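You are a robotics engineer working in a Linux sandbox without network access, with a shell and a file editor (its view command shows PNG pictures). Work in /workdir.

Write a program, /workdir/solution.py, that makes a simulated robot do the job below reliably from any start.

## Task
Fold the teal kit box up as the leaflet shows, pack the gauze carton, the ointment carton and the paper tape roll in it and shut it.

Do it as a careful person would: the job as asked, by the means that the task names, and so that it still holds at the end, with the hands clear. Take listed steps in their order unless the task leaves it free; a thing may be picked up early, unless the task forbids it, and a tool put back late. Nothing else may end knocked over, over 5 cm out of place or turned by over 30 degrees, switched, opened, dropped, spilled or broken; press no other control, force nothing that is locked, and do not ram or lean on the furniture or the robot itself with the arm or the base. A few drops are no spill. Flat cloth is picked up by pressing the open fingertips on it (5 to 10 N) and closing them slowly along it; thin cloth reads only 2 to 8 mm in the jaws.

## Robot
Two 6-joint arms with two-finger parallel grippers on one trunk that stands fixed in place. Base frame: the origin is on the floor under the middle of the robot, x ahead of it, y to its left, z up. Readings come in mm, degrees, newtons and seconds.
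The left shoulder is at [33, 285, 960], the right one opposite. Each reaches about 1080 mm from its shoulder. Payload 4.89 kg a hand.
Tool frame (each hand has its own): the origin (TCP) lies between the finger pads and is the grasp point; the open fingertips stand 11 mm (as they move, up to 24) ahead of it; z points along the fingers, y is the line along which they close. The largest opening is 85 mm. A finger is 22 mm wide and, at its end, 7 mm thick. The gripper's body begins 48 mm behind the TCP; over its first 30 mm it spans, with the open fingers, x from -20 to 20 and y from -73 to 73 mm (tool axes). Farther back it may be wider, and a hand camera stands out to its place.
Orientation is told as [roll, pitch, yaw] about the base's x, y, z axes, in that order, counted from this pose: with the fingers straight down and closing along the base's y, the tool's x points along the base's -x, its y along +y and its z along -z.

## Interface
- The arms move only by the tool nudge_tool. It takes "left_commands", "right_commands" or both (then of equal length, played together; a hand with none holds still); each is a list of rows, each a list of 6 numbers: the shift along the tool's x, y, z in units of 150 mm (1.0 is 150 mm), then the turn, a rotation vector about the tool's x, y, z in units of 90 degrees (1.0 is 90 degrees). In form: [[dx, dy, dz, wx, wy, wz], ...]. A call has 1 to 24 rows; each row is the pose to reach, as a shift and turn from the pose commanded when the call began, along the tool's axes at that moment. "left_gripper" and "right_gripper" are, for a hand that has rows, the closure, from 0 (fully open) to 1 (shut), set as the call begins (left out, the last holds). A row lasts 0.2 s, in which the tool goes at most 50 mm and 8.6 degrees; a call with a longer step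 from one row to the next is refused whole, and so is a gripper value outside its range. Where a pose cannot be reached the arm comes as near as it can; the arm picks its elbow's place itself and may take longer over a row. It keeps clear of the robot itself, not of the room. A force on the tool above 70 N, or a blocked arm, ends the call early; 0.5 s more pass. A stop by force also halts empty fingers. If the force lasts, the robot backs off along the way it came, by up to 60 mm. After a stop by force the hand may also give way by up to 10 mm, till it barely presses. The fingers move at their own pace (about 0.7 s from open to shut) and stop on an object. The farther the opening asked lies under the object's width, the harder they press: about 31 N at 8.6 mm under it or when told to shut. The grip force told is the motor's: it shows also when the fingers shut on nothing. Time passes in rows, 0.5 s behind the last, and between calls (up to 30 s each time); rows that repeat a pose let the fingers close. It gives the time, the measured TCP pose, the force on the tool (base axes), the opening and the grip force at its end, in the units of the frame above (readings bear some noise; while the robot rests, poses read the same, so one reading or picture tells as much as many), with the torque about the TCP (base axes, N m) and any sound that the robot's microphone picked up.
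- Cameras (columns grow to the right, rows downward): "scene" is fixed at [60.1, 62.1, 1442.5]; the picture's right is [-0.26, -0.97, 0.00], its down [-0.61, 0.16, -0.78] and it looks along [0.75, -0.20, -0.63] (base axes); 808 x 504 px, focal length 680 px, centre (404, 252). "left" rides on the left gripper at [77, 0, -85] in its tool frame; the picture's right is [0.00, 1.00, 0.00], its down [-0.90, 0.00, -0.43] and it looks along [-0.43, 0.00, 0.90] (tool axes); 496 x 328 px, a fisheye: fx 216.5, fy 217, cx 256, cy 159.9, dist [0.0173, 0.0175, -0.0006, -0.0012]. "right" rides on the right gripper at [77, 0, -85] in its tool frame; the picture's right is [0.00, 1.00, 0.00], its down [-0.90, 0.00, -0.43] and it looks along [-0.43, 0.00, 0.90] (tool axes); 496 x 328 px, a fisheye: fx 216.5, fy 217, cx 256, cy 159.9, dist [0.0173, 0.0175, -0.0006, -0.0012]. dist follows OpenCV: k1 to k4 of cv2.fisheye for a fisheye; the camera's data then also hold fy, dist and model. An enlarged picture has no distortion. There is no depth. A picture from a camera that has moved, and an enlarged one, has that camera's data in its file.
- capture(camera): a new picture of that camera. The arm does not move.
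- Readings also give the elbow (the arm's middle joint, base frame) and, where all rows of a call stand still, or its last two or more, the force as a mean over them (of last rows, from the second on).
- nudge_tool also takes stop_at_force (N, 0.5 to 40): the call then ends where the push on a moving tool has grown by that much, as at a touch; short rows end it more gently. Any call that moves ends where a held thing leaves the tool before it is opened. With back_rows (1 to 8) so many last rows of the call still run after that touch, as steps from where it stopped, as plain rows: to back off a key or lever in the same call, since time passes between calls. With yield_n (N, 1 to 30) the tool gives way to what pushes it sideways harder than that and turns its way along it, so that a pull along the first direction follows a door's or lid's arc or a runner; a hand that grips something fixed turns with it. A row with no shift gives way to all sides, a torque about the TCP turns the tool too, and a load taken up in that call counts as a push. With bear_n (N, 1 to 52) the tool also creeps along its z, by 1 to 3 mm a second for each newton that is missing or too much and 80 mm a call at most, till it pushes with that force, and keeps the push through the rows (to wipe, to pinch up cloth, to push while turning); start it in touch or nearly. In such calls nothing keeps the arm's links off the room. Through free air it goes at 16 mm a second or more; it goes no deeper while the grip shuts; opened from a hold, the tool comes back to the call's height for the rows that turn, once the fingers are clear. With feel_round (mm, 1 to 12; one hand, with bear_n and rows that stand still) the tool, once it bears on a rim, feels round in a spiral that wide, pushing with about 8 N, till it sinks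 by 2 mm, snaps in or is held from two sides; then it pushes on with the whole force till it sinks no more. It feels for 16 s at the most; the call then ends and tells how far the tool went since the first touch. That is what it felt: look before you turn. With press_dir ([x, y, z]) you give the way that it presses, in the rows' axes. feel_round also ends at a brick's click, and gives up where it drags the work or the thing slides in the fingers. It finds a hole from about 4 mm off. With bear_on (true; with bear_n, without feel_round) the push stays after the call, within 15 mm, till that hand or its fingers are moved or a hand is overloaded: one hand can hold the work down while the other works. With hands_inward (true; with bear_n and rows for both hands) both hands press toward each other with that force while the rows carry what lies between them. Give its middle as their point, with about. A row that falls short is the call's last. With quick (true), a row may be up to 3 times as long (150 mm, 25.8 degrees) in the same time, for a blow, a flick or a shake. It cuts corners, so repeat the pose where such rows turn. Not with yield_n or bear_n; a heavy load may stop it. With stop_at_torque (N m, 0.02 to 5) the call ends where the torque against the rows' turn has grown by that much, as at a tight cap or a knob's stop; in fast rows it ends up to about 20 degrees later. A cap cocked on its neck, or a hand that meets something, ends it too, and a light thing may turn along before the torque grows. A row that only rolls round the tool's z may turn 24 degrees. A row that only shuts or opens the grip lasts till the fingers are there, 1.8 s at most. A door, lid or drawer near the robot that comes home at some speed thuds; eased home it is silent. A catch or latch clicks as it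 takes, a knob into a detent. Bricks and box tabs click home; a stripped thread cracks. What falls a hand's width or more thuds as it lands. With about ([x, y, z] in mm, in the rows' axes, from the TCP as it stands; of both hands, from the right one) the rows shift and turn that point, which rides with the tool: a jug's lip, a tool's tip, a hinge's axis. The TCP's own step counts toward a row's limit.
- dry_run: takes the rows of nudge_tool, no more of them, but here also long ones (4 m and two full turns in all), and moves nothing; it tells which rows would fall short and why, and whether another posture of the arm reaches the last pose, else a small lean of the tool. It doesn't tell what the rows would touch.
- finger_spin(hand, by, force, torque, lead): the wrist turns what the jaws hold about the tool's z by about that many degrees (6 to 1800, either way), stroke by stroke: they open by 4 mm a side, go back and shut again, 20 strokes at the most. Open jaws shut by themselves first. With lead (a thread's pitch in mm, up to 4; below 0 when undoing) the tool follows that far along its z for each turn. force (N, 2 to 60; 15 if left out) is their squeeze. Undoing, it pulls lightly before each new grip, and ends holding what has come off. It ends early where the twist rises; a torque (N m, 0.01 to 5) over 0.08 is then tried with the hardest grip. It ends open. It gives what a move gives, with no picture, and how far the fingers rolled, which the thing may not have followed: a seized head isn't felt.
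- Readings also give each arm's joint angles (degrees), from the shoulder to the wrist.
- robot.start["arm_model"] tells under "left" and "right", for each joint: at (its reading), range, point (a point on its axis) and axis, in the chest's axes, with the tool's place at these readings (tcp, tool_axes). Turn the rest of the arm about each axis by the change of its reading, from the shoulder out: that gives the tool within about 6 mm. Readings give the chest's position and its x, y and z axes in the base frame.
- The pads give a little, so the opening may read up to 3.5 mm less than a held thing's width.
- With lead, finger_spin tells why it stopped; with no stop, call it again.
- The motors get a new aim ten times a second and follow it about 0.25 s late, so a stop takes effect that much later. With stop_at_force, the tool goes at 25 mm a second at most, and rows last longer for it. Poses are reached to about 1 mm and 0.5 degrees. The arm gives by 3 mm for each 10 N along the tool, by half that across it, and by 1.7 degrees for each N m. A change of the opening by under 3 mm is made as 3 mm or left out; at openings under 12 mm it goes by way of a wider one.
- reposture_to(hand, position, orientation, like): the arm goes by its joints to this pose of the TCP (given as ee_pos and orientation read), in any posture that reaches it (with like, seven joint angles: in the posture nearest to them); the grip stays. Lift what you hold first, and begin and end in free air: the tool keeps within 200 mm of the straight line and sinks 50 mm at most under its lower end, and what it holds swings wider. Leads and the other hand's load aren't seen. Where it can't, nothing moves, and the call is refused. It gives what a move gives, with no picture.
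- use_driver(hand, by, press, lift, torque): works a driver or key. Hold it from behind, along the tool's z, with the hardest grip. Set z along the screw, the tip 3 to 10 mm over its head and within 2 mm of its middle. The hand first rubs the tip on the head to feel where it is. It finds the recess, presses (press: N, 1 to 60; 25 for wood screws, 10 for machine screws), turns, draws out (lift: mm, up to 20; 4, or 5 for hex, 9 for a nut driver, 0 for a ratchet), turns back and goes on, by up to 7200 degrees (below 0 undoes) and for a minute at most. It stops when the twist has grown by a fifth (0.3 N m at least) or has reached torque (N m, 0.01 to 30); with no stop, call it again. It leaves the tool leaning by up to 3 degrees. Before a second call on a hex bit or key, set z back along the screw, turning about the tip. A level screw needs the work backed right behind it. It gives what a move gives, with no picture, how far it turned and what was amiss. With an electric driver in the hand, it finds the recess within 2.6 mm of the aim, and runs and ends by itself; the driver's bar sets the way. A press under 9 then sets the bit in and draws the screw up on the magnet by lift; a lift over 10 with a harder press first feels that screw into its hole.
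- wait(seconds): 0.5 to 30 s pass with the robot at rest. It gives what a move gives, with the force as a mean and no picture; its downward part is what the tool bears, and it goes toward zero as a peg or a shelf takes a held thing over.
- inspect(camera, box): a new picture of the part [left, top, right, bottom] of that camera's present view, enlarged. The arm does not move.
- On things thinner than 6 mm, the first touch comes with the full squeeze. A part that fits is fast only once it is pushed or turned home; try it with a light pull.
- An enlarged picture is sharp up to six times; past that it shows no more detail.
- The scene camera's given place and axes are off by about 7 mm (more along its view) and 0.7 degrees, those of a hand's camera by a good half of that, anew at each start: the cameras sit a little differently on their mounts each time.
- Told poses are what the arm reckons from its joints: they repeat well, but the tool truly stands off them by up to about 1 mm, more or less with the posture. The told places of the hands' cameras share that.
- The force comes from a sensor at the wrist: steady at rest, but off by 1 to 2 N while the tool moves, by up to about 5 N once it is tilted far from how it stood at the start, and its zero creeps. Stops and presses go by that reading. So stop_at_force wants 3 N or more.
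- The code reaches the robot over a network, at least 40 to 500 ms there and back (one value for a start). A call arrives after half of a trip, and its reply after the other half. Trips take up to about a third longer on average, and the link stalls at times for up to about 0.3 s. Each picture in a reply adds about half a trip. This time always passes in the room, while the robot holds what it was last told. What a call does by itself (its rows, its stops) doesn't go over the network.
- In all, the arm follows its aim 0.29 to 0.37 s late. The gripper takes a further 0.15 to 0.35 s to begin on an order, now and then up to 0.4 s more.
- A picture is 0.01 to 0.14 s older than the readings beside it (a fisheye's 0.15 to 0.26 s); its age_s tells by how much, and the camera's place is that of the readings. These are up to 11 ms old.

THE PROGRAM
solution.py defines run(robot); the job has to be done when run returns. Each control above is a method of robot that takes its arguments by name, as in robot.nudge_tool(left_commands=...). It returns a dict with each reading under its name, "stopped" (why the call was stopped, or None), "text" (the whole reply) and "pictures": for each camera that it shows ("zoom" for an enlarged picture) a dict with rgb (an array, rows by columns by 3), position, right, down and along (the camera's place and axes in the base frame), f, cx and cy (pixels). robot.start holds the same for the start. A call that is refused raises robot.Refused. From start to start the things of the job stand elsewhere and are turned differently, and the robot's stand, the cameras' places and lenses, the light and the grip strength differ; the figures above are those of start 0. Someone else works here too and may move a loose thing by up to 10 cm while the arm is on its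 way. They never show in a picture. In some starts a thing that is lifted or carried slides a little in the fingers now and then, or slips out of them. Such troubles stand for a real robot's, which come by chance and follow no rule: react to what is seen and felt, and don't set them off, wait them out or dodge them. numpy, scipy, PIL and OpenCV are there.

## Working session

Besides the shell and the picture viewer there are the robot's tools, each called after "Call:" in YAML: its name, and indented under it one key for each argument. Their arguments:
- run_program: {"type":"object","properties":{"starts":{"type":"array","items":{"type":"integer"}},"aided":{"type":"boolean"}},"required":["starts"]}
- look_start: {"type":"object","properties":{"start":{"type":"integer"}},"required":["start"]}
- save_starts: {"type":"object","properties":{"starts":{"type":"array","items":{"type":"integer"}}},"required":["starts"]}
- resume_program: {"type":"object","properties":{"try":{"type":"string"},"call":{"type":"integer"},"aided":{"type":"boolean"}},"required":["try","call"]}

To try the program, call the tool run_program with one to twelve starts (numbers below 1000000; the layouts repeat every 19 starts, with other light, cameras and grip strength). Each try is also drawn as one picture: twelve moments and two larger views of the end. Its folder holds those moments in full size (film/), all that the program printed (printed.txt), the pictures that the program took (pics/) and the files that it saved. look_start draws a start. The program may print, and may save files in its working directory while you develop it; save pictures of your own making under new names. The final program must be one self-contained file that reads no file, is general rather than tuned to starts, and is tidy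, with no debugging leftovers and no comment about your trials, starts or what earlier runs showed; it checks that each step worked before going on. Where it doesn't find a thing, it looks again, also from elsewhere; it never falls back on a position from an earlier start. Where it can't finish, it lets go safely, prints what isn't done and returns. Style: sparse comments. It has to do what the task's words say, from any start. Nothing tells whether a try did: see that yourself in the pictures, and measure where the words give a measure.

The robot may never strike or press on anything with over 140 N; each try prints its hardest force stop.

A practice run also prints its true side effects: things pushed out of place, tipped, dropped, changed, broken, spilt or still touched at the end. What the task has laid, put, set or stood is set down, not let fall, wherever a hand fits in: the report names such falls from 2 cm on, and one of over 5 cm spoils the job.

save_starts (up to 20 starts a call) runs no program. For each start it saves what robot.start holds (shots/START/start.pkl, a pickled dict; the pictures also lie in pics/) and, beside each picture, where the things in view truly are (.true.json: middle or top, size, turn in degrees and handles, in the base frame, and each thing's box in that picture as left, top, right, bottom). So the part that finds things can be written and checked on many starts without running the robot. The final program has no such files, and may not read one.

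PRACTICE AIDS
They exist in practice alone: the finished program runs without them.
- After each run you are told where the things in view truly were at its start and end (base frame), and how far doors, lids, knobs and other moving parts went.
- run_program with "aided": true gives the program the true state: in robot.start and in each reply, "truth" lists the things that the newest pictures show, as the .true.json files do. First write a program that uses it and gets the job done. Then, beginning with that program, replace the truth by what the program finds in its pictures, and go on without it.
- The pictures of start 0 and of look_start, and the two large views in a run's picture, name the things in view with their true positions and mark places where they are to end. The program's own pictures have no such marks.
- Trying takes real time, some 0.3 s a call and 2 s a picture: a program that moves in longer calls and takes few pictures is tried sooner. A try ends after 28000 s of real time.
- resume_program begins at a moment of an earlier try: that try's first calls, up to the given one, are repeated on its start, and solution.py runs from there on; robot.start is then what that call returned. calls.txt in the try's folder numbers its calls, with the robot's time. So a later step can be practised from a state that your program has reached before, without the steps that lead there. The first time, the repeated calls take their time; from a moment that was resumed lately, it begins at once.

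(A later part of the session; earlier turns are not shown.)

```bash
cd /workdir && ls && wc -l sol/*
```

```text
arm.py
dev.py
drop.txt
ed.py
exp
fin.py
final_067.py
final_074.py
geo.py
kin.py
ld.py
lg.py
lib0.py
mk.py
mont.py
pics
runs
shots
sol
sol_bak035
sol_bak046
sol_bak051
sol_bak062
sol_bak064
sol_bak067
sol_bak070
sol_bak074
solution.py
start0
sv
t_cal.py
t_cal2.py
t_dry.py
t_e.py
t_end.py
t_fit.py
t_head.py
t_hist.py
t_it.py
t_ov.py
t_pk.py
t_plan.py
t_rep.py
t_res.py
t_st.py
t_sv.py
t_un.py
t_why.py
t_x.py
tb.py
   128 sol/d_hooks.py
   196 sol/p1_geom.py
   131 sol/p2_arm.py
   252 sol/p3_view.py
   161 sol/p4_room.py
   284 sol/p5_rig.py
   438 sol/p6_ways.py
   246 sol/p7_bench.py
   640 sol/p8_job.py
  2476 total
```

```bash
cd /workdir && cat sol/p8_job*
```

```text
# ---------------------------------------------------------------- the job

# How far a crease is bent at first, and the least angle at which it should come to rest.
BENDS = {'far side': 160, 'near side': 157, 'far wing': 172, 'near wing': 169,
         'flap': 112, 'front': 90, 'top': 97, 'back': 90}
EAR_BEND = 156
ENOUGH = {'side': 84, 'ear': 87, 'front': 35, 'top': 35, 'back': 20, 'wing': 89, 'flap': 50}
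SPRING = 0.6  # the share of a bend that stays after it has been held for a while
EARS = ('far front ear', 'near front ear', 'far back ear', 'near back ear')
TRAY_STEPS = ('far side', 'near side', *EARS, 'front', 'top', 'inner')
LID_STEPS = ('back', 'far wing', 'near wing', 'flap')
STEPS = (*TRAY_STEPS, *LID_STEPS, 'lid')
AT_REST = {'side': 90, 'ear': 93, 'front': 45, 'top': 50, 'inner': 97, 'back': 34, 'wing': 98, 'flap': 60, 'lid': 92}
LID_FLAT = {'back': 4, 'lid': 0}
SPRUNG = [dict(front=front, top=top, inner=share * top)
          for front in (0, 15, 28, 40, 46, 52) for top in (0, 15, 30, 40, 50, 60, 75) for share in (0.05, 0.3, 0.9)]
AJAR = [dict(back=back, lid=lid, flap=60 if lid < 85 else 87)
        for back in range(4, 90, 7) for lid in range(1, 95, 7) if lid < back + 25]
TRAY_PLACES = {
    GAUZE: [(x, y, 2 * SKIN, yaw, 0) for x in (-38, -30) for y in (-20, -10) for yaw in range(0, 360, 90)],
    OINTMENT: [(x, y, 2 * SKIN, yaw, abs(x) / 20) for x in (-22, -8, 8, 22) for y in (44, 48) for yaw in (0, 180)],
    TAPE: [(x, y, 2 * SKIN, yaw, 40 * (x < 30 or y > 0)) for x in (-40, -15, 10, 32, 40, 48)
           for y in (-26, -18, -10, 15, 40) for yaw in range(0, 360, 30)],
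}


def kind(name):
    return name.split()[-1]


def ways_for(name, angles, bend=None):
    """The ways of the working and of the helping hand for the step that folds this panel."""
    bend = bend or BENDS.get(name, EAR_BEND)
    x, y = np.sign(PANELS[name].corners[0, :2])
    if name == 'lid':
        return shut_ways(angles), guide_ways(angles)
    if name != 'back':
        angles = angles | {'back': 0, 'lid': 0}
    if name in ('top', 'inner'):
        holding = press_ways(on_card((0, 25, 0), (0, 42, 1)), swept(angles | {'top': 80}, 'front', 90))
        return top_ways(angles) if name == 'top' else roll_ways(angles), holding
    if kind(name) in ('side', 'wing'):
        y = 0 if kind(name) == 'side' else 204
        worker = flip_ways(angles, name, bend, y)
        if x < 0 and angles[name] < 45:
            return worker, seesaw_ways(angles, name, bend, y)
        spots = (0, y, 0), (-20 * x, y, 1)
    elif kind(name) == 'ear':
        worker, spots = ear_ways(angles, name, bend), ((-10 * x, -20 * y, 0), (-35 * x, -35 * y, 1.5))
    else:
        worker = lift_ways(angles, name, bend)
        spots = ((0, 215, 0), (-10, 190, 1)) if name == 'flap' else ((10, 5 * y, 0), (0, -22 * y, 1))
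    return worker, press_ways(on_card(*spots), swept(angles, name, bend))


def after(name, angle=None):
    """How the hinges that a step moves stand after it, when its panel comes to rest at this or the usual angle."""
    angle = AT_REST[kind(name)] if angle is None else angle
    pushed_back = min(0, 3.3 * (83 - angle))
    more = {'side': dict.fromkeys(family(name)[1:], pushed_back),
            'top': {'front': 50, 'inner': 2},
            'inner': dict.fromkeys(('front', 'near side', 'far side', *EARS[:2]), 90) | {'top': 83},
            'lid': {'back': 88, 'flap': 87}}
    return {name: angle} | more.get(kind(name), {})


class Job(Bench):
    def __init__(self, robot):
        super().__init__(robot)
        self.stations, self.coming = {}, []
        self.bends = BENDS | dict.fromkeys(EARS, EAR_BEND)
        self.stale = False  # whether items may have been shoved since they were seen

    def station(self, along, direction):
        """The box's pose at a place along the table's edge, with its lid away from the robot or toward it."""
        return self.table @ frame(np.diag([1, direction, 1]), (-EDGE, along, 0))

    def direction(self, T):
        return np.sign(T[:3, 1] @ self.table[:3, 1])

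    def along(self, T):
        return apply(np.linalg.inv(self.table), T[:3, 3])[1]

    def places(self):
        return np.arange(self.ends[0] + 100, self.ends[1] - 180, 22.0)

    def step_costs(self, name, angles, direction):
        """How hard a step is at and around each of the places."""
        ways, walls, places = ways_for(name, angles), self.walls()[:4], self.places()
        costs = np.full(len(places), NEVER)
        for k, along in enumerate(places):
            T = self.station(along, direction)
            low, high = np.sort(apply(np.linalg.inv(self.table) @ T, [-177 * Y, 300 * Y])[:, 1])
            if low > self.ends[0] - 50 and high < self.ends[1] - 15:
                costs[k] = choose(T, walls, *ways, keep=40)[0] + 2 * len(self.in_the_way([T]))
        if costs.min() >= NEVER:
            raise NoWay(f'no place on the table suits the step for the {name}')
        padded = np.pad(np.minimum(costs, costs.min() + 100), 1, constant_values=costs.min() + 100)
        return np.convolve(padded, [0.3, 0.4, 0.3], 'valid') + NEVER * (costs >= NEVER)

    def plan_stations(self):
        """For each step, the place along the edge where the arms do it easily, with few moves in between."""
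        places = self.places()
        moving = 14 * (places[:, None] != places) + np.abs(places[:, None] - places) / 60
        totals, angles, choices = np.abs(places - self.along(self.box.T)) / 60, Box(np.eye(4)).angles, []
        for name in STEPS:
            direction = self.direction(self.box.T) if name in TRAY_STEPS else 1
            choices.append((name, direction, (totals + moving).argmin(1)))
            totals = (totals + moving).min(1) + self.step_costs(name, angles, direction)
            angles = angles | after(name) | (LID_FLAT if name in LID_STEPS else {})
        best = totals.argmin()
        for name, direction, came_from in reversed(choices):
            self.stations[name], best = self.station(places[best], direction), came_from[best]
        stops = [self.box.T] + [self.stations[name] for name in STEPS]
        self.coming = [T for start, goal in zip(stops, stops[1:]) if not np.allclose(start, goal)
                       for T in self.way_between(start, goal)]

    def change_station(self, name):
        """Picks another place for a step that the arms cannot do where the box is."""
        direction, away = self.direction(self.stations[name]), np.abs(self.places() - self.along(self.box.T))
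        costs = self.step_costs(name, self.box.angles, direction) + away / 60 + 30 * (away < 30)
        self.stations[name] = self.station(self.places()[costs.argmin()], direction)

    def way_between(self, start, goal):
        """The box's poses from one place to another; it turns round with its lid toward the leaflet."""
        inverse, middle = np.linalg.inv(self.table), 113 * Y
        first, last = inverse @ start, inverse @ goal
        turn = wrap(heading(first[:3, 1]) - heading(last[:3, 1]) - 60) + 60
        inward = apply(inverse, self.leaflet[:3, 3])[0] + 235 + EDGE
        poses = []
        for t in np.linspace(0, 1, 8 + int(abs(turn) / 10))[1:]:
            bulge = np.sin(np.radians((1 - t) * turn)) - (1 - t) * np.sin(np.radians(turn))
            place = (1 - t) * apply(first, middle) + t * apply(last, middle) + inward * bulge * X
            poses.append(self.table @ frame(rot((1 - t) * turn * Z) @ last[:3, :3], place) @ frame(p=-middle))
        return poses

    def room_at(self, points, poses):
        """How far points of the table stay from the flat blank at these poses."""
        blocks = [b for T in poses for b in moved_blocks(T, card({}))]
        return clearance(np.asarray(points)[:, None], np.zeros(1), blocks)

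    def in_the_way(self, poses, margin=30.0):
        inside = self.lying_on('base') if self.is_rolled() else ()
        return [name for name, pose in self.seen().items() if name not in inside
                and self.room_at(apply(pose, item_balls(name)[:, :3] * [1, 1, 0]), poses).min() < 10 + margin]

    def clear_way(self, poses):
        """Sets aside the items that the box would meet at these poses."""
        for name in self.in_the_way(poses, margin=15):
            self.sight(name)
            if name in self.in_the_way(poses, margin=15):
                self.shift_item(name, self.free_places(name, poses + self.coming))

    def is_at(self, goal, across, along):
        """Whether the box is that near to this pose, across the table's edge and along it."""
        marks = [(0, -130, 0), (0, 290, 0)]
        off = (apply(self.box.T, marks) - apply(goal, marks)) @ self.table[:3, :2]
        return (np.abs(off) < (across, along)).all()

    def slide(self, goal):
        """Brings the box to this pose, unless it is near enough."""
        if np.linalg.det(goal @ self.box.T) < 0:
            self.box = self.box.mirrored()
        if self.is_at(goal, 7, 16):
            return
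        for _ in range(12):
            poses = self.way_between(self.box.T, goal)
            self.clear_way(poses)
            if self.is_rolled():
                self.carry(poses)
            else:
                self.drag(goal)
            if self.is_at(goal, 4.5, 12):
                return
        raise Failed('the box could not be slid to its place')

    def drag(self, goal):
        """Slides the blank toward this pose with a finger on its base and one on its lid."""
        distance, angle = gap(self.box.T, goal)
        share = min(1.1, 110 / max(distance, 1), 22 / max(angle, 1))
        strokes = [blend(np.eye(4), np.linalg.inv(self.box.T) @ goal, t * share) for t in np.linspace(0, 1, 6)[1:]]
        ways = []
        for y, inward in ((-40, 40), (232, -40)):
            spots = [(x, y + d, abs(x) / 15 + abs(d) / 15) for x in (0, -35, -70) for d in (0, inward)
                     if apply(np.linalg.inv(self.table) @ self.box.T, (x, y + d, 0))[0] < -20]
            if not spots:
                raise NoWay('the blank hangs too far over the edge')
            ways.append(press_ways(on_card(*spots[:2]), card(self.box.angles), strokes=strokes))
        first, first_stages, second, second_stages = self.approach(*ways)
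        stages = {first: first_stages, second: second_stages}
        depths = self.press({h: s[1][0] for h, s in stages.items()}, force=10)
        self.rig.move({h: [shifted(pose, -depths[h] * Z) for pose in s[2]] for h, s in stages.items()}, step=8, rest=2)
        self.lift_off(HANDS)
        self.update(self.box.T @ blend(np.eye(4), strokes[-1], 0.9))
        self.locate()

    def carry(self, poses):
        """Slides the tray by its front wall through these poses, or through the first of them that are in reach."""
        rig = self.rig
        for count in (len(poses), len(poses) * 2 // 3, len(poses) // 3):
            motions = [np.linalg.inv(self.box.T) @ T for T in poses[:count]]
            ways = carry_ways(motions)
            if choose(self.box.T, self.walls(), ways)[1]:
                break
        hand, (_, down, way) = self.approach(ways)
        rig.move({hand: down}, step=14, rest=2)
        rig.grip(hand, 4)
        rig.move({hand: way}, step=12, turn=4, rest=2)
        rig.grip(hand, 35)
        self.lift_off([hand])
        self.update(self.box.T @ motions[-1])
        self.locate()

    def stands(self, name):
        angles = self.box.angles
        return angles[name] + (angles['inner'] if name == 'top' else 0) >= ENOUGH[kind(name)]

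    def crease(self, name):
        """Bends a panel past its angle and holds it there, so that it springs back to where it should stand."""
        if not self.stands(name):
            self.fold(name, self.bends[name], hold=10)
            missing = AT_REST[kind(name)] - self.box.angles[name]
            if 0 < missing < 20:
                self.bends[name] = min(self.bends[name] + min(missing / SPRING, 8), 174)
        return self.stands(name)

    def raise_wall(self, name):
        if not self.stands(name):
            self.fold(name, self.bends[name])
        return self.stands(name)

    def fold(self, name, bend, hold=0):
        """One hand holds the box down while the other bends a panel and lets it go again."""
        rig, angles = self.rig, self.box.angles
        ways = ways_for(name, angles, bend)
        worker, (_, outside, start, up, back, out), helper, stages = self.approach(*ways)
        hinges = [*after(name), 'back'] if name in LID_STEPS else list(after(name))
        guesses = [after(name, a) for a in np.arange(angles[name], AT_REST[kind(name)] + 12, 4)]
        self.doubts = hinges, SPRUNG if name in family('front') else guesses
        if ways[1].opening:
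            _, down, tilted, flat, off = stages
            rig.move({helper: down}, rest=1)
            rig.move({helper: tilted, worker: outside}, turn=3, rest=1)
            rig.move({worker: start}, step=8, rest=1)
            rig.move({helper: flat}, turn=3, rest=1)
        else:
            self.press({helper: stages[1][0]})
            rig.move({worker: outside}, step=18, rest=1)
            rig.move({worker: start})
            off = stages[0]
        rig.move({worker: up}, step=6, rest=1)
        if hold:
            rig.wait(hold)
        rig.move({worker: back})
        rig.move({worker: out}, step=15)
        rig.move({helper: off}, step=15, rest=2)
        rig.trail = []
        self.update(self.box.T, after(name))
        self.locate()

    def lay_lid_flat(self):
        """The wings and the flap can only be worked on a lid that lies on the table."""
        if self.lid_height() > 22:
            holding = press_ways(on_card((0, -10, 0), (0, 15, 1)), card(self.box.angles))
            worker, (above, down), helper, stages = self.approach(lower_ways(self.box.angles), holding)
            self.doubts = ['back', 'lid'], sweep('back', range(0, 41, 4))
            self.press({helper: stages[1][0]})
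            self.rig.move({worker: [*down, shifted(down[-1], -2 * Z)]}, step=8, rest=1)
            self.rig.wait(8)
            self.rig.move({worker: above}, step=15)
            self.lift_off([helper])
            self.update(self.box.T, LID_FLAT)
            self.locate()
        return self.lid_height() < 30

    def lid_height(self):
        return apply(panel_frame('lid', self.box.angles), 204 * Y)[2]

    def roll_over(self):
        """Rolls the inner wall over the ears and presses its tabs into their slots."""
        rig = self.rig
        if not (self.stands('front') and self.stands('top')):
            self.fold_panel('front')
            self.fold_panel('top')
            self.slide(self.stations['inner'])
        if not self.is_rolled():
            worker, (_, upright, down, out), helper, stages = self.approach(*ways_for('inner', self.box.angles))
            self.doubts = ['front'], [*SPRUNG, after('inner')]
            self.press({helper: stages[1][0]})
            rig.move({worker: upright[0]}, step=18, rest=1)
            rig.move({worker: upright}, step=6)
< truncated lines 292-319 >
... - SIZES[name][0] / 2
        costs = (strain(room - 10, 70) + np.maximum(reach - 780, 0) / 10
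                 + np.linalg.norm(points - self.items[name][:3, 3], axis=1) / 100)
        if costs.min() >= NEVER:
            raise NoWay(f'there is no free place for the {name}')
        return [(*spots[k], yaw, costs[k]) for k in np.argsort(costs)[:16] if costs[k] < NEVER
                for yaw in range(0, 360, 30)]

    def place_axes(self, in_box):
        return self.box.T if in_box else self.table

    def plan_shift(self, name, places, in_box):
        """The easiest way to take an item to one of the places: its grasp, the hand, and the two parts of the move.
        None where it cannot be grasped at all."""
        pose, walls, best, reached = self.items[name], self.walls(but=name), (NEVER, None), False
        others = [item_block(n, np.linalg.inv(self.box.T) @ T, 1) for n, T in self.seen().items() if n != name]
        sides, in_tray = card(self.box.angles, WALLS), self.is_rolled() and name in self.lying_on('base')
        around = higher_than(8, moved_blocks(np.linalg.inv(pose) @ self.box.T, sides + others if in_tray else sides))
        for grasp in grasps(name):
            cost = abs(grasp.lean) / 8
            if cost >= best[0]:
                continue
            take, put = grasp.taking(around, in_tray), grasp.putting(places, others + sides if in_box else ())
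            for hand in HANDS:
                placed = taken = choose(pose, walls, take, hands=[hand])
                if taken[1]:
                    placed = choose(self.place_axes(in_box), walls[:4] if in_box else walls, put, hands=[hand])
                total, reached = cost + taken[0] + placed[0], reached or taken[1]
                if total < best[0]:
                    best = total, (grasp, hand, (take, taken[2]), (put, placed[2]))
        if reached and best[1] is None:
            raise NoWay(f'the arms cannot bring the {name} there')
        return best[1]

    def draw_near(self, name):
        """Drags an item that cannot be grasped where it lies some way toward a free place."""
        rig, place = self.rig, self.items[name][:3, 3]
        way = apply(self.table, self.free_places(name, [self.box.T])[0][:3]) - place
        way = unit(way * [1, 1, 0]) * np.clip(np.linalg.norm(way), 40, 110)
        T = frame(rot(heading(place - ARM_BASE * [1, np.sign(place[1]), 1]) * Z), place)
        ways = pull_ways(name, way @ T[:3, :3])
        _, hand, choice, _ = choose(T, self.walls(but=name), ways)
        if hand is None:
            raise NoWay(f'the {name} is out of reach')
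        above, touch, along = (in_room(T, stage)[0] for stage in ways.make(*choice))
        rig.travel({hand: above}, self.obstacles(), {hand: 0})
        depth = self.press({hand: touch}, force=7)[hand]
        rig.move({hand: shifted(along, -depth * Z)}, step=6, rest=1)
        self.lift_off([hand])
        self.items[name] = shifted(self.items[name], way)
        self.sight(name)

    def draw_free(self, name):
        """Drags an item that lies on the box, too near to its walls for the fingers, toward the open middle."""
        rig, place = self.rig, (np.linalg.inv(self.box.T) @ self.items[name])[:3, 3]
        way = ((0, 10 if place[1] < 74 else 165, 0) - place) * [1, 1, 0]
        way = unit(way) * min(np.linalg.norm(way), 45)
        top = (*place[:2], 2 * SKIN + SIZES[name][2], 0)
        hand, (_, touch, along) = self.approach(press_ways([top], card(self.box.angles), strokes=[frame(p=way)]))
        rig.move({hand: shifted(touch[0], 35 * Z)}, step=15, rest=2)
        if rig.move({hand: shifted(touch[0], -5 * Z)}, step=2, stop_at_force=4):
            rise = rig.pose(hand)[2, 3] - touch[0][2, 3]
            depth = self.press({hand: shifted(touch[0], rise * Z)}, force=6)[hand]
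            rig.move({hand: shifted(along[0], (rise - depth) * Z)}, step=5, rest=1)
        self.lift_off([hand])
        self.take_stock(name)

    def take_stock(self, name):
        """Looks for the box, for an item that has moved, and for those on the box that it may have shoved."""
        self.locate()
        for other in self.lying_on(*FLOORS):
            if other != name:
                with contextlib.suppress(Failed):
                    self.sight(other)
        self.sight(name)
        self.stale = False

    def topple(self, name):
        """Pushes an item that has fallen onto a wall off its top. Tells whether it was there and has moved."""
        before, balls = self.items[name], item_balls(name)
        pose = np.linalg.inv(self.box.T) @ before
        walls = higher_than(20, card(self.box.angles | {'back': 0, 'lid': 0}, WALLS))
        middles = apply(pose, balls[:, :3])
        room = np.array([clearance(middles[:, None], balls[:1, 3], [wall]) for wall in walls])
        if room.min(initial=0) > -4:
            return False
        nearest = room.min(1).argmin()
        F, half = walls[nearest]
        way = unit(F[:3, 2] * [1, 1, 0]) * np.sign(F[:3, 2] @ (pose[:3, 3] - F[:3, 3]))
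        start = (*(middles[room[nearest] < -2].mean(0) - 60 * way)[:2], F[2, 3] + np.abs(F[2, :3]) @ half + 3, 0)
        hand, (_, down, along) = self.approach(press_ways([start], walls, most=20, strokes=[frame(p=85 * way)]))
        self.rig.move({hand: [*down, *along]}, step=5, stop_at_force=6)
        self.lift_off([hand])
        self.take_stock(name)
        return gap(before, self.items[name])[0] > 6

    def shift_item(self, name, places, in_box=False):
        """Picks an item up and sets it down at one of the places (x, y, z, yaw, cost) of the table or the box."""
        rig = self.rig
        for _ in range(8):
            if self.topple(name):
                continue
            plan = self.plan_shift(name, places, in_box)
            if plan is None:
                if in_box and all(map(self.packed, SIZES)):
                    return
                (self.draw_free if name in self.lying_on(*FLOORS) else self.draw_near)(name)
                continue
            grasp, hand, (take, taking), (put, putting) = plan
            before = self.items[name]
            rig.travel({hand: in_room(before, take.make(*taking)[0][0])}, self.obstacles(), {hand: take.opening})
            arrived = rig.target[hand]
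            self.sight(name)
            if max(gap(before, self.items[name])) > 12 or max(gap(arrived, rig.target[hand])) > 1:
                continue
            before, (above, down, up) = self.items[name], put.make(*putting)
            try:
                self.take(hand, grasp, *(in_room(before, stage) for stage in take.make(*taking)[1:]))
                self.items[name] = None
                rig.travel({hand: in_room(self.place_axes(in_box), above[0])}, self.obstacles(), step=25)
                if in_box:
                    self.confirm()
                    rig.travel({hand: in_room(self.box.T, above[0])}, self.obstacles(), step=25)
                T = self.place_axes(in_box)
                self.put(hand, grasp, in_room(T, down), in_room(T, up))
            except Slipped as trouble:
                print(f'The {name} has to be taken anew: {trouble}.')
                self.items[name] = frame(before[:3, :3], [*rig.pose(hand)[:2, 3], before[2, 3]])
                rig.load[hand] = ()
                rig.grip(hand, max(rig.opening[hand], grasp.width + 12))
                self.lift_off([hand])
                self.take_stock(name)
                continue
            except Failed:
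                self.items[name], self.stale = before, True
                raise
            self.items[name] = in_room(T, frame(rot(putting[3] * Z), putting[:3]))
            self.locate()
            return self.sight(name)
        raise Failed(f'the {name} could not be moved')

    def take(self, hand, grasp, down, up):
        rig = self.rig
        rig.move({hand: down[:2]}, step=15, rest=1)
        if rig.move({hand: down[2]}, step=5, stop_at_force=6):
            raise Slipped('the fingers met something on their way down')
        for opening in np.arange(grasp.width + 5.5, grasp.width - 10, -GRIP_STEP):
            rig.grip(hand, opening)
            if rig.squeeze(hand) > FELT and opening < grasp.width:
                break
        if rig.width(hand) > grasp.width + 3.5:
            raise Slipped('the fingers hold something too wide')
        rig.load[hand] = grasp.load
        rig.move({hand: up}, step=10, rest=2)
        rig.check_grip(hand)

    def put(self, hand, grasp, down, up):
        rig = self.rig
        rig.check_grip(hand)
        if not rig.move({hand: down[1]}, step=5, stop_at_force=6):
            rig.move({hand: shifted(down[2], -1.5 * Z)}, step=2.5, stop_at_force=4)
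        if rig.pose(hand)[2, 3] > down[2][2, 3] + 14:
            raise Failed(f'the {grasp.name} met something on its way down')
        rig.load[hand] = ()
        rig.grip(hand, grasp.width + 8)
        rig.trail = []
        rig.move({hand: up}, step=12, rest=2)
        rig.trail = []

    def packed(self, name):
        """Whether an item lies in the tray, clear of the places that the lid's wings and flap will take."""
        if self.items[name] is None:
            return False
        rim = apply(np.linalg.inv(self.box.T) @ self.items[name], item_balls(name)[:, :3])
        return (np.abs(rim[:, 0]).max() + 10 < 80) and rim[:, 1].min() - 10 > -58 and rim[:, 1].max() + 10 < 72

    def pack(self, name):
        if self.stale or self.items[name] is None:
            self.take_stock(name)
        if not self.packed(name):
            try:
                self.shift_item(name, TRAY_PLACES[name], in_box=True)
            except NoWay:
                self.rig.draw_back()
                lid = [(x, 190, 2 * SKIN, yaw, 0) for x in (-20, 0, 20) for yaw in range(0, 360, 30)]
                self.shift_item(name, lid, in_box=True)
        return self.packed(name)

    def shut(self):
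        if not self.is_shut():
            self.swing_lid()
        return self.stays_shut()

    def swing_lid(self):
        """Swings the lid over and tucks its flap in behind the front wall."""
        rig = self.rig
        ways = ways_for('lid', self.box.angles)
        pusher, (_, under, up, over, flap_in, home, out), guide, (_, hold, leaning, upright, off) = self.approach(*ways)
        self.doubts = ['lid', 'back'], AJAR
        depth = self.press({guide: hold[0]})[guide]
        leaning, upright = ([shifted(pose, -depth * Z) for pose in stage] for stage in (leaning, upright))
        rig.move({pusher: under[0]}, step=18, rest=1)
        rig.move({pusher: under[1]})
        rig.move({pusher: up}, step=12)
        rig.move({pusher: over, guide: leaning}, rest=1)
        rig.move({pusher: flap_in, guide: upright}, step=4, turn=3, rest=1)
        rig.move({guide: off}, step=6)
        rig.move({pusher: home}, step=4, rest=2)
        rig.move({pusher: out}, step=6, rest=2)
        rig.trail = []
        self.update(self.box.T, after('lid'))
        self.locate()

    def is_shut(self):
        return self.box.angles['back'] > 80 and self.box.angles['back'] + self.box.angles['lid'] > 175

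    def stays_shut(self):
        """A lid that seems to be ajar gets a second look, from several sides."""
        if not self.is_shut():
            self.doubts = ['lid', 'back'], AJAR
            self.locate(thorough=True)
        return self.is_shut()

    def push_in(self):
        """Pushes the shut box all the way onto the table."""
        distance = self.overhang() + 25
        if distance > 15:
            hand, (_, down, way, off) = self.approach(push_ways(distance))
            self.rig.move({hand: down}, step=15, rest=1)
            self.rig.move({hand: way}, step=6, rest=1)
            self.rig.move({hand: off})
            self.lift_off([hand])
            self.update(self.box.T @ frame(p=-distance * X))
            self.doubts = ['lid'], sweep('lid', range(50, 86, 7))
            self.locate()
        return self.overhang() < 0

    def overhang(self):
        return apply(np.linalg.inv(self.table), self.box.corners(['base']))[:, 0].max()

    def persist(self, action, *names, station=None):
        """Tries a step till it has worked. After trouble the hands draw back and the box is looked for again."""
        trouble, self.shunned = None, []
        for _ in range(6):
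            try:
                self.chosen = []
                if trouble:
                    self.rig.draw_back()
                    self.locate()
                if station and isinstance(trouble, NoWay):
                    self.change_station(station)
                trouble = None
                if station:
                    self.slide(self.stations[station])
                if action(*names):
                    return
            except Failed as error:
                trouble = error
                self.shunned += self.chosen
                print(f'A step has to be done again: {error}.')
                self.note_trouble(error)
        raise trouble or Failed('it did not come out as it should')

    def note_trouble(self, error):
        pass

    def prepare(self):
        self.survey()
        self.plan_stations()
        self.persist(lambda: self.clear_way(self.coming) or True)

    def fold_panel(self, name):
        if name == 'inner':
            self.persist(self.roll_over, station=name)
        elif name in ('front', 'top', 'back'):
            self.persist(self.raise_wall, name, station=name)
        else:
            self.persist(self.crease, name, station=name)
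        if name in LID_STEPS:
            self.persist(self.lay_lid_flat)

    def put_in(self, name):
        self.persist(self.pack, name, station='lid')

    def close(self):
        for name in SIZES:
            self.sight(name)
            self.put_in(name)
        if not all(map(self.packed, SIZES)):
            raise Failed('not all items lie in the tray')
        self.persist(self.shut, station='lid')
        self.persist(self.push_in)
        if not self.stays_shut():
            raise Failed('the lid has come up again')

    def let_go(self):
        """Takes both hands well clear of the box."""
        self.rig.draw_back()
        if self.leaflet is not None:
            self.park(HANDS)


def run(robot):
    job = Job(robot)
    steps = [('finding the things', job.prepare)]
    steps += [(f'folding the {name} panel', job.fold_panel, name) for name in STEPS[:-1]]
    steps += [(f'packing the {name}', job.put_in, name) for name in SIZES]
    steps += [('shutting the box', job.close)]
    try:
        while steps:
            _, action, *names = steps[0]
            action(*names)
            steps.pop(0)
        print('The box is folded, packed and shut.')
    except (Failed, robot.Refused) as trouble:
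        print(f"Stopped: {trouble}. Not done: {', '.join(step[0] for step in steps)}.")
    try:
        job.let_go()
    except (Failed, robot.Refused) as trouble:
        print(f'The hands could not go to rest: {trouble}.')
```

```bash
cd /workdir && sed -n 288,325p sol/p8_job.py; cat sol/p7_bench.py
```

```text
            self.doubts = ['front'], [*SPRUNG, after('inner')]
            self.press({helper: stages[1][0]})
            rig.move({worker: upright[0]}, step=18, rest=1)
            rig.move({worker: upright}, step=6)
            for pose, (opening, _, _) in zip(down, ROLL_ARC):
                rig.move({worker: pose}, step=3, rest=1 if opening > 20 else 3, grip={worker: opening})
            rig.move({worker: out[0]}, rest=3, grip={worker: 30})
            rig.move({worker: out})
            rig.move({helper: stages[0]}, step=15, rest=2)
            rig.trail = []
            self.update(self.box.T, after('inner'))
            self.locate()
        for x, force in ((0, 18), (-45, 22), (20, 26), (0, 34)):
            if self.is_rolled() and rig.heard.count('click') < 2:
                pressing = press_ways([(x, -70.5, WALL_TOP, 0)], card(self.box.angles), most=8)
                hand, (_, touch, _) = self.approach(pressing)
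                self.doubts = (), SPRUNG
                self.press({hand: touch[0]}, force)
                self.lift_off([hand])
                self.locate()
        return self.is_rolled()

    def is_rolled(self):
        return self.box.angles['front'] > 80 and self.box.angles['inner'] > 70

    def free_places(self, name, poses):
        """Places on the table, in its axes, that are well clear of the box at these poses and of the other things."""
        spots = grid(np.arange(-470, -50, 30), np.arange(self.ends[0] + 70, self.ends[1] - 70, 30), [0])
        points = apply(self.table, spots)
        reach = np.min([np.linalg.norm((points - ARM_BASE * MIRROR[h])[:, :2], axis=1) for h in HANDS], 0)
        room = np.minimum(self.room_at(points, poses) - 30,
                          clearance(points[:, None] + 5 * Z, np.zeros(1), self.walls(but=name))) - SIZES[name][0] / 2
        costs = (strain(room - 10, 70) + np.maximum(reach - 780, 0) / 10
                 + np.linalg.norm(points - self.items[name][:3, 3], axis=1) / 100)
        if costs.min() >= NEVER:
            raise NoWay(f'there is no free place for the {name}')
        return [(*spots[k], yaw, costs[k]) for k in np.argsort(costs)[:16] if costs[k] < NEVER
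                for yaw in range(0, 360, 30)]
# ---------------------------------------------------------------- knowing where things are

TYPICAL_HEIGHT = 740.0  # of a table; a first guess only
TABLE_DEPTH = 550.0


class Bench:
    """The table with the box and the items on it, as last seen."""

    def __init__(self, robot):
        self.rig = Rig(robot)
        self.box = self.table = self.ends = self.leaflet = None
        self.items = {}
        self.doubts = (), ()  # hinges that a move may have changed, and guesses at how they stand
        self.chosen, self.shunned = [], []

    def survey(self):
        rig = self.rig
        views = list(rig.first_view.values())
        self.find_blank(views)
        self.find_room(views)
        for hand in HANDS:
            rig.grip(hand, 0)
        for hand in HANDS:
            self.park([OTHER[hand]])
            views += self.look_round(hand, apply(self.box.T, 55 * Y), (400, 400, 400, 260))
        self.park(HANDS)
        views += [rig.look('scene'), rig.look('scene', self.box.corners()) or rig.look('scene')]
        self.box = fit_box(self.box, views, cameras=rig.errors, height=20)[0]
        self.find_room(views)
        self.feel_height()
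        self.box = fit_box(self.box, views, reaches=(3, 2, 1.5), cameras=rig.errors)[0]
        self.find_room(views)

    def find_blank(self, views):
        for _ in range(2):
            for view in views:
                middle = teal_patch(view, TYPICAL_HEIGHT)
                if middle is None:
                    continue
                for error in self.rig.errors.values():
                    error[:] = 0
                box = search_box(Box(frame(p=middle)), views, 110, range(0, 360, 8))
                self.box = fit_box(box, views, reaches=(20, 12, 8, 5, 3, 2), cameras=self.rig.errors, height=20)[0]
                found, total = support(self.box, views, reach=4)
                if found > max(80, 0.5 * total):
                    return
            self.rig.move({h: shifted(self.rig.target[h], 80 * Z) for h in HANDS}, step=25, rest=2)
            views[:] = [self.rig.look(camera) for camera in self.rig.errors]
        raise Failed('the flat box was not found')

    def find_room(self, views):
        self.table = find_edge(self.box, views)
        if self.box.T[:3, 0] @ self.table[:3, 0] < 0:
            self.box = self.box.mirrored()
        self.leaflet = find_leaflet(self.table, views)
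        for name in SIZES:
            self.items[name] = find_item(name, views, self.table, *self.raster())
        things = [pose[:3, 3] + [[-20], [20]] * self.table[:3, 1] for pose in self.seen().values()]
        self.ends = find_ends(self.table, views, np.vstack([self.box.corners(), *things]))

    def raster(self):
        return np.arange(-TABLE_DEPTH - 20, 12, 3.0), np.arange(-640, 640, 3.0)

    def seen(self):
        return {name: pose for name, pose in self.items.items() if pose is not None}

    def lying_on(self, *panels):
        inverse = np.linalg.inv(self.box.T)
        return [name for name, pose in self.seen().items()
                if any(PANELS[p].holds((inverse @ pose)[:3, 3]) for p in panels)]

    def update(self, T, angles=None):
        """Notes the box's new pose and angles; what lies on it goes along."""
        for name in self.lying_on(*FLOORS):
            self.items[name] = T @ np.linalg.inv(self.box.T) @ self.items[name]
        self.box = Box(T, self.box.angles | (angles or {}))

    def walls(self, margin=0.0, but=None):
        """What the arms keep away from, other than the table's top and the box."""
        T, end = self.table, self.ends[1]
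        return [block(T, (-900, -2000, -700), (margin - TABLE_DEPTH, 2000, 1500)),
                block(T, (-900, -2000, 230 - margin), (margin - TABLE_DEPTH + 70, 2000, 380 + margin)),
                block(T, (-900, end - margin / 2, -700), (1500, end + 300, 1500)),
                block(self.leaflet, (0, -LEAFLET[1] / 2 - 8, -40), (LEAFLET[0] + 5, LEAFLET[1] / 2 + 8, 9 + margin))
                ] + [item_block(name, pose, -10) for name, pose in self.seen().items() if name != but]

    def obstacles(self, margin=0.0):
        top = block(self.table, (-TABLE_DEPTH, self.ends[0] - 100, -60), (0, self.ends[1], margin))
        return self.walls(margin) + [top] + moved_blocks(self.box.T, card(self.box.angles))

    def park(self, hands):
        """Takes hands to rest, where there is a free way."""
        for hand in hands:
            for blocks in (self.obstacles(margin=40), self.obstacles()):
                with contextlib.suppress(NoWay):
                    self.rig.travel({hand: rest_pose(hand, blocks)}, blocks)
                    break

    def look_round(self, hand, target, distances):
        """Pictures of a place from poses that differ as much as they can."""
        rig, poses, views = self.rig, [self.rig.target[hand]], []
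        for distance in distances:
            ways = look_ways(target, distance)
            costs, choices, _, _ = ways.rated(hand, np.eye(4), self.obstacles(margin=40), 300)
            easy = [ways.make(*choice)[0][0] for cost, choice in zip(costs, choices) if cost < costs[0] + 6]
            easy = [pose for pose in easy if abs(joints(hand, pose)[5]) < 120]
            if easy:
                poses.append(max(easy, key=lambda P: min(gap(P, Q)[1] + 100 * np.linalg.norm(P[:3, 2] - Q[:3, 2])
                                                         for Q in poses[-2:])))
        for pose in sorted(poses[1:], key=lambda P: joints(hand, P)[5]):
            try:
                rig.travel({hand: pose}, self.obstacles(margin=40))
            except NoWay:
                continue
            views.append(rig.look(hand))
        return views

    def plan(self, worker, helper=None):
        """Chooses hands and ways, if possible others than have led to trouble. Gives each hand's ways and choice."""
        for ways in filter(None, (worker, helper)):
            ways.shun(self.shunned)
        _, hand, *choices = choose(self.box.T, self.walls(), worker, helper)
        if hand is None:
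            raise NoWay('the arms cannot reach that')
        return [(h, ways, choice) for h, ways, choice in zip((hand, OTHER[hand]), (worker, helper), choices) if ways]

    def stages(self, part):
        _, ways, choice = part
        return [in_room(self.box.T, stage) for stage in ways.make(*choice)]

    def approach(self, worker, helper=None):
        """Brings the hands over the box for a move and looks again from there. Gives each hand and its stages."""
        parts = self.plan(worker, helper)
        self.chosen = [choice for _, _, choice in parts]
        for _ in range(2):
            self.rig.travel({part[0]: self.stages(part)[0][0] for part in parts}, self.obstacles(),
                            {hand: ways.opening for hand, ways, _ in parts})
            arrived = dict(self.rig.target)
            self.confirm()
            if all(max(gap(arrived[h], self.rig.target[h])) < 1 for h in HANDS):
                break
        else:
            self.rig.travel({part[0]: self.stages(part)[0][0] for part in parts}, self.obstacles())
        return [value for part in parts for value in (part[0], self.stages(part))]

    def confirm(self):
        before = self.box.T
        self.locate()
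        distance, angle = gap(before, self.box.T)
        if distance > 12 or angle > 4:
            raise Failed('the box has moved')

    def pictures(self, points):
        views = [self.rig.look(camera, points) for camera in self.rig.errors]
        return [view for view in views if view]

    def locate(self, thorough=False):
        """Looks where the box is and how the hinges in doubt stand."""
        hinges, guesses = self.doubts
        for attempt in range(1 if thorough else 0, 3):
            views = self.better_pictures(apply(self.box.T, 40 * Y)) if attempt else self.pictures(self.box.corners())
            box = fit_box(self.box, views, reaches=(10, 6, 3))[0]
            if attempt:
                found = search_box(self.box, views, 130, range(-42, 43, 6))
                found = fit_box(found, views, reaches=(20, 12, 8, 5, 3))[0]
                box = max(box, found, key=lambda tried: support(tried, views)[0])
            box = likeliest(box, views, guesses)
            bent = {name: 2 for name, angle in box.angles.items() if abs(angle) > 3}
            fitted, spread = fit_box(box, views, bent | dict.fromkeys(hinges, 5), reaches=(5, 3, 2, 1.5))
            found, total = support(fitted, views)
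            self.report(Box(fitted.T, box.angles | {name: fitted.angles[name] for name in hinges}), spread[:3], hinges, found, total, attempt)
            if found > max(40, (0.55 if attempt else 0.7) * total) and spread[:3].max() < 0.8:
                self.update(fitted.T, box.angles | {name: fitted.angles[name] for name in hinges})
                self.doubts = (), ()
                return
        raise Failed('the box was not found again')

    def sight(self, name):
        """Looks where an item is: near its last place first, then all over the table."""
        last = self.items[name]
        for attempt in range(2 if last is None else 0, 4):
            if attempt < 2:
                around = last[:3, 3] + grid(*[span(-130, 130, 65)] * 2, [0])
                views = self.better_pictures(last[:3, 3]) if attempt else self.pictures(around)
                found = find_item(name, views, frame(p=last[:3, 3]), *[np.arange(-170, 170, 3.0)] * 2)
            else:
                views = self.better_pictures(apply(self.table, (-200, self.ends[attempt % 2] * 0.6, 0)))
                found = find_item(name, views, self.table, *self.raster())
            if found is not None:
                if last is not None:
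                    period = {GAUZE: 90, OINTMENT: 180, TAPE: 1e-3}[name]
                    turn = wrap(heading(found[:3, 0]) - heading(last[:3, 0]), period)
                    found = frame(rot(turn * Z) @ last[:3, :3], found[:3, 3])
                self.items[name] = found
                self.report_item(name)
                return
        raise Failed(f'the {name} was not found')

    def report_item(self, *_):
        pass

    def report(self, *_):
        pass

    def better_pictures(self, target):
        """From higher up and other sides, with the arms out of the scene camera's way."""
        rig, views = self.rig, []
        for hand in HANDS:
            self.park([OTHER[hand]])
            views += self.look_round(hand, target, (340, 300))
        self.park(HANDS)
        return views + [rig.look('scene')]

    def feel_height(self):
        """Touches the box's base to learn the table's height."""
        rig = self.rig
        (part,) = self.plan(press_ways(on_card((0, 0, 0), (-30, 0, 1)), [], most=10))
        hand, (above, touch, _) = part[0], self.stages(part)
        rig.travel({hand: above[0]}, self.obstacles())
        rig.move({hand: shifted(touch[0], 14 * Z)}, step=20, rest=2)
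        if not rig.move({hand: shifted(touch[0], -14 * Z)}, step=1.5, stop_at_force=6):
            raise Failed('the finger did not meet the box')
        rise = rig.pose(hand)[2, 3] - 0.3 - touch[0][2, 3]
        rig.move({hand: above[0]}, step=20, rest=2)
        self.box = self.box.moved(rise * Z)

    def press(self, poses, force=15.0):
        """Sets shut fingers down at these poses, and corrects their depth till they bear about that force."""
        rig = self.rig
        rig.move({h: shifted(pose, 12 * Z) for h, pose in poses.items()}, step=20, rest=3)
        idle = {h: rig.force(h)[2] for h in poses}
        depths = dict.fromkeys(poses, PRELOAD * force / 15)
        for _ in range(6):
            rig.move({h: shifted(pose, -depths[h] * Z) for h, pose in poses.items()}, step=5, rest=3, most=force + 25)
            missing = {h: force - (rig.force(h)[2] - idle[h]) for h in poses}
            if max(map(abs, missing.values())) < 3.5:
                return depths
            depths = {h: depths[h] + np.clip(0.35 * missing[h], -3, 3.5) for h in poses}
        raise Failed('a finger does not bear on the box as it should')

    def lift_off(self, hands, height=115.0):
        rig = self.rig
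        level = self.table[2, 3] + height
        rig.move({h: shifted(rig.target[h], max(level - rig.target[h][2, 3], 0) * Z) for h in hands}, step=15, rest=2)
        rig.trail = []
```

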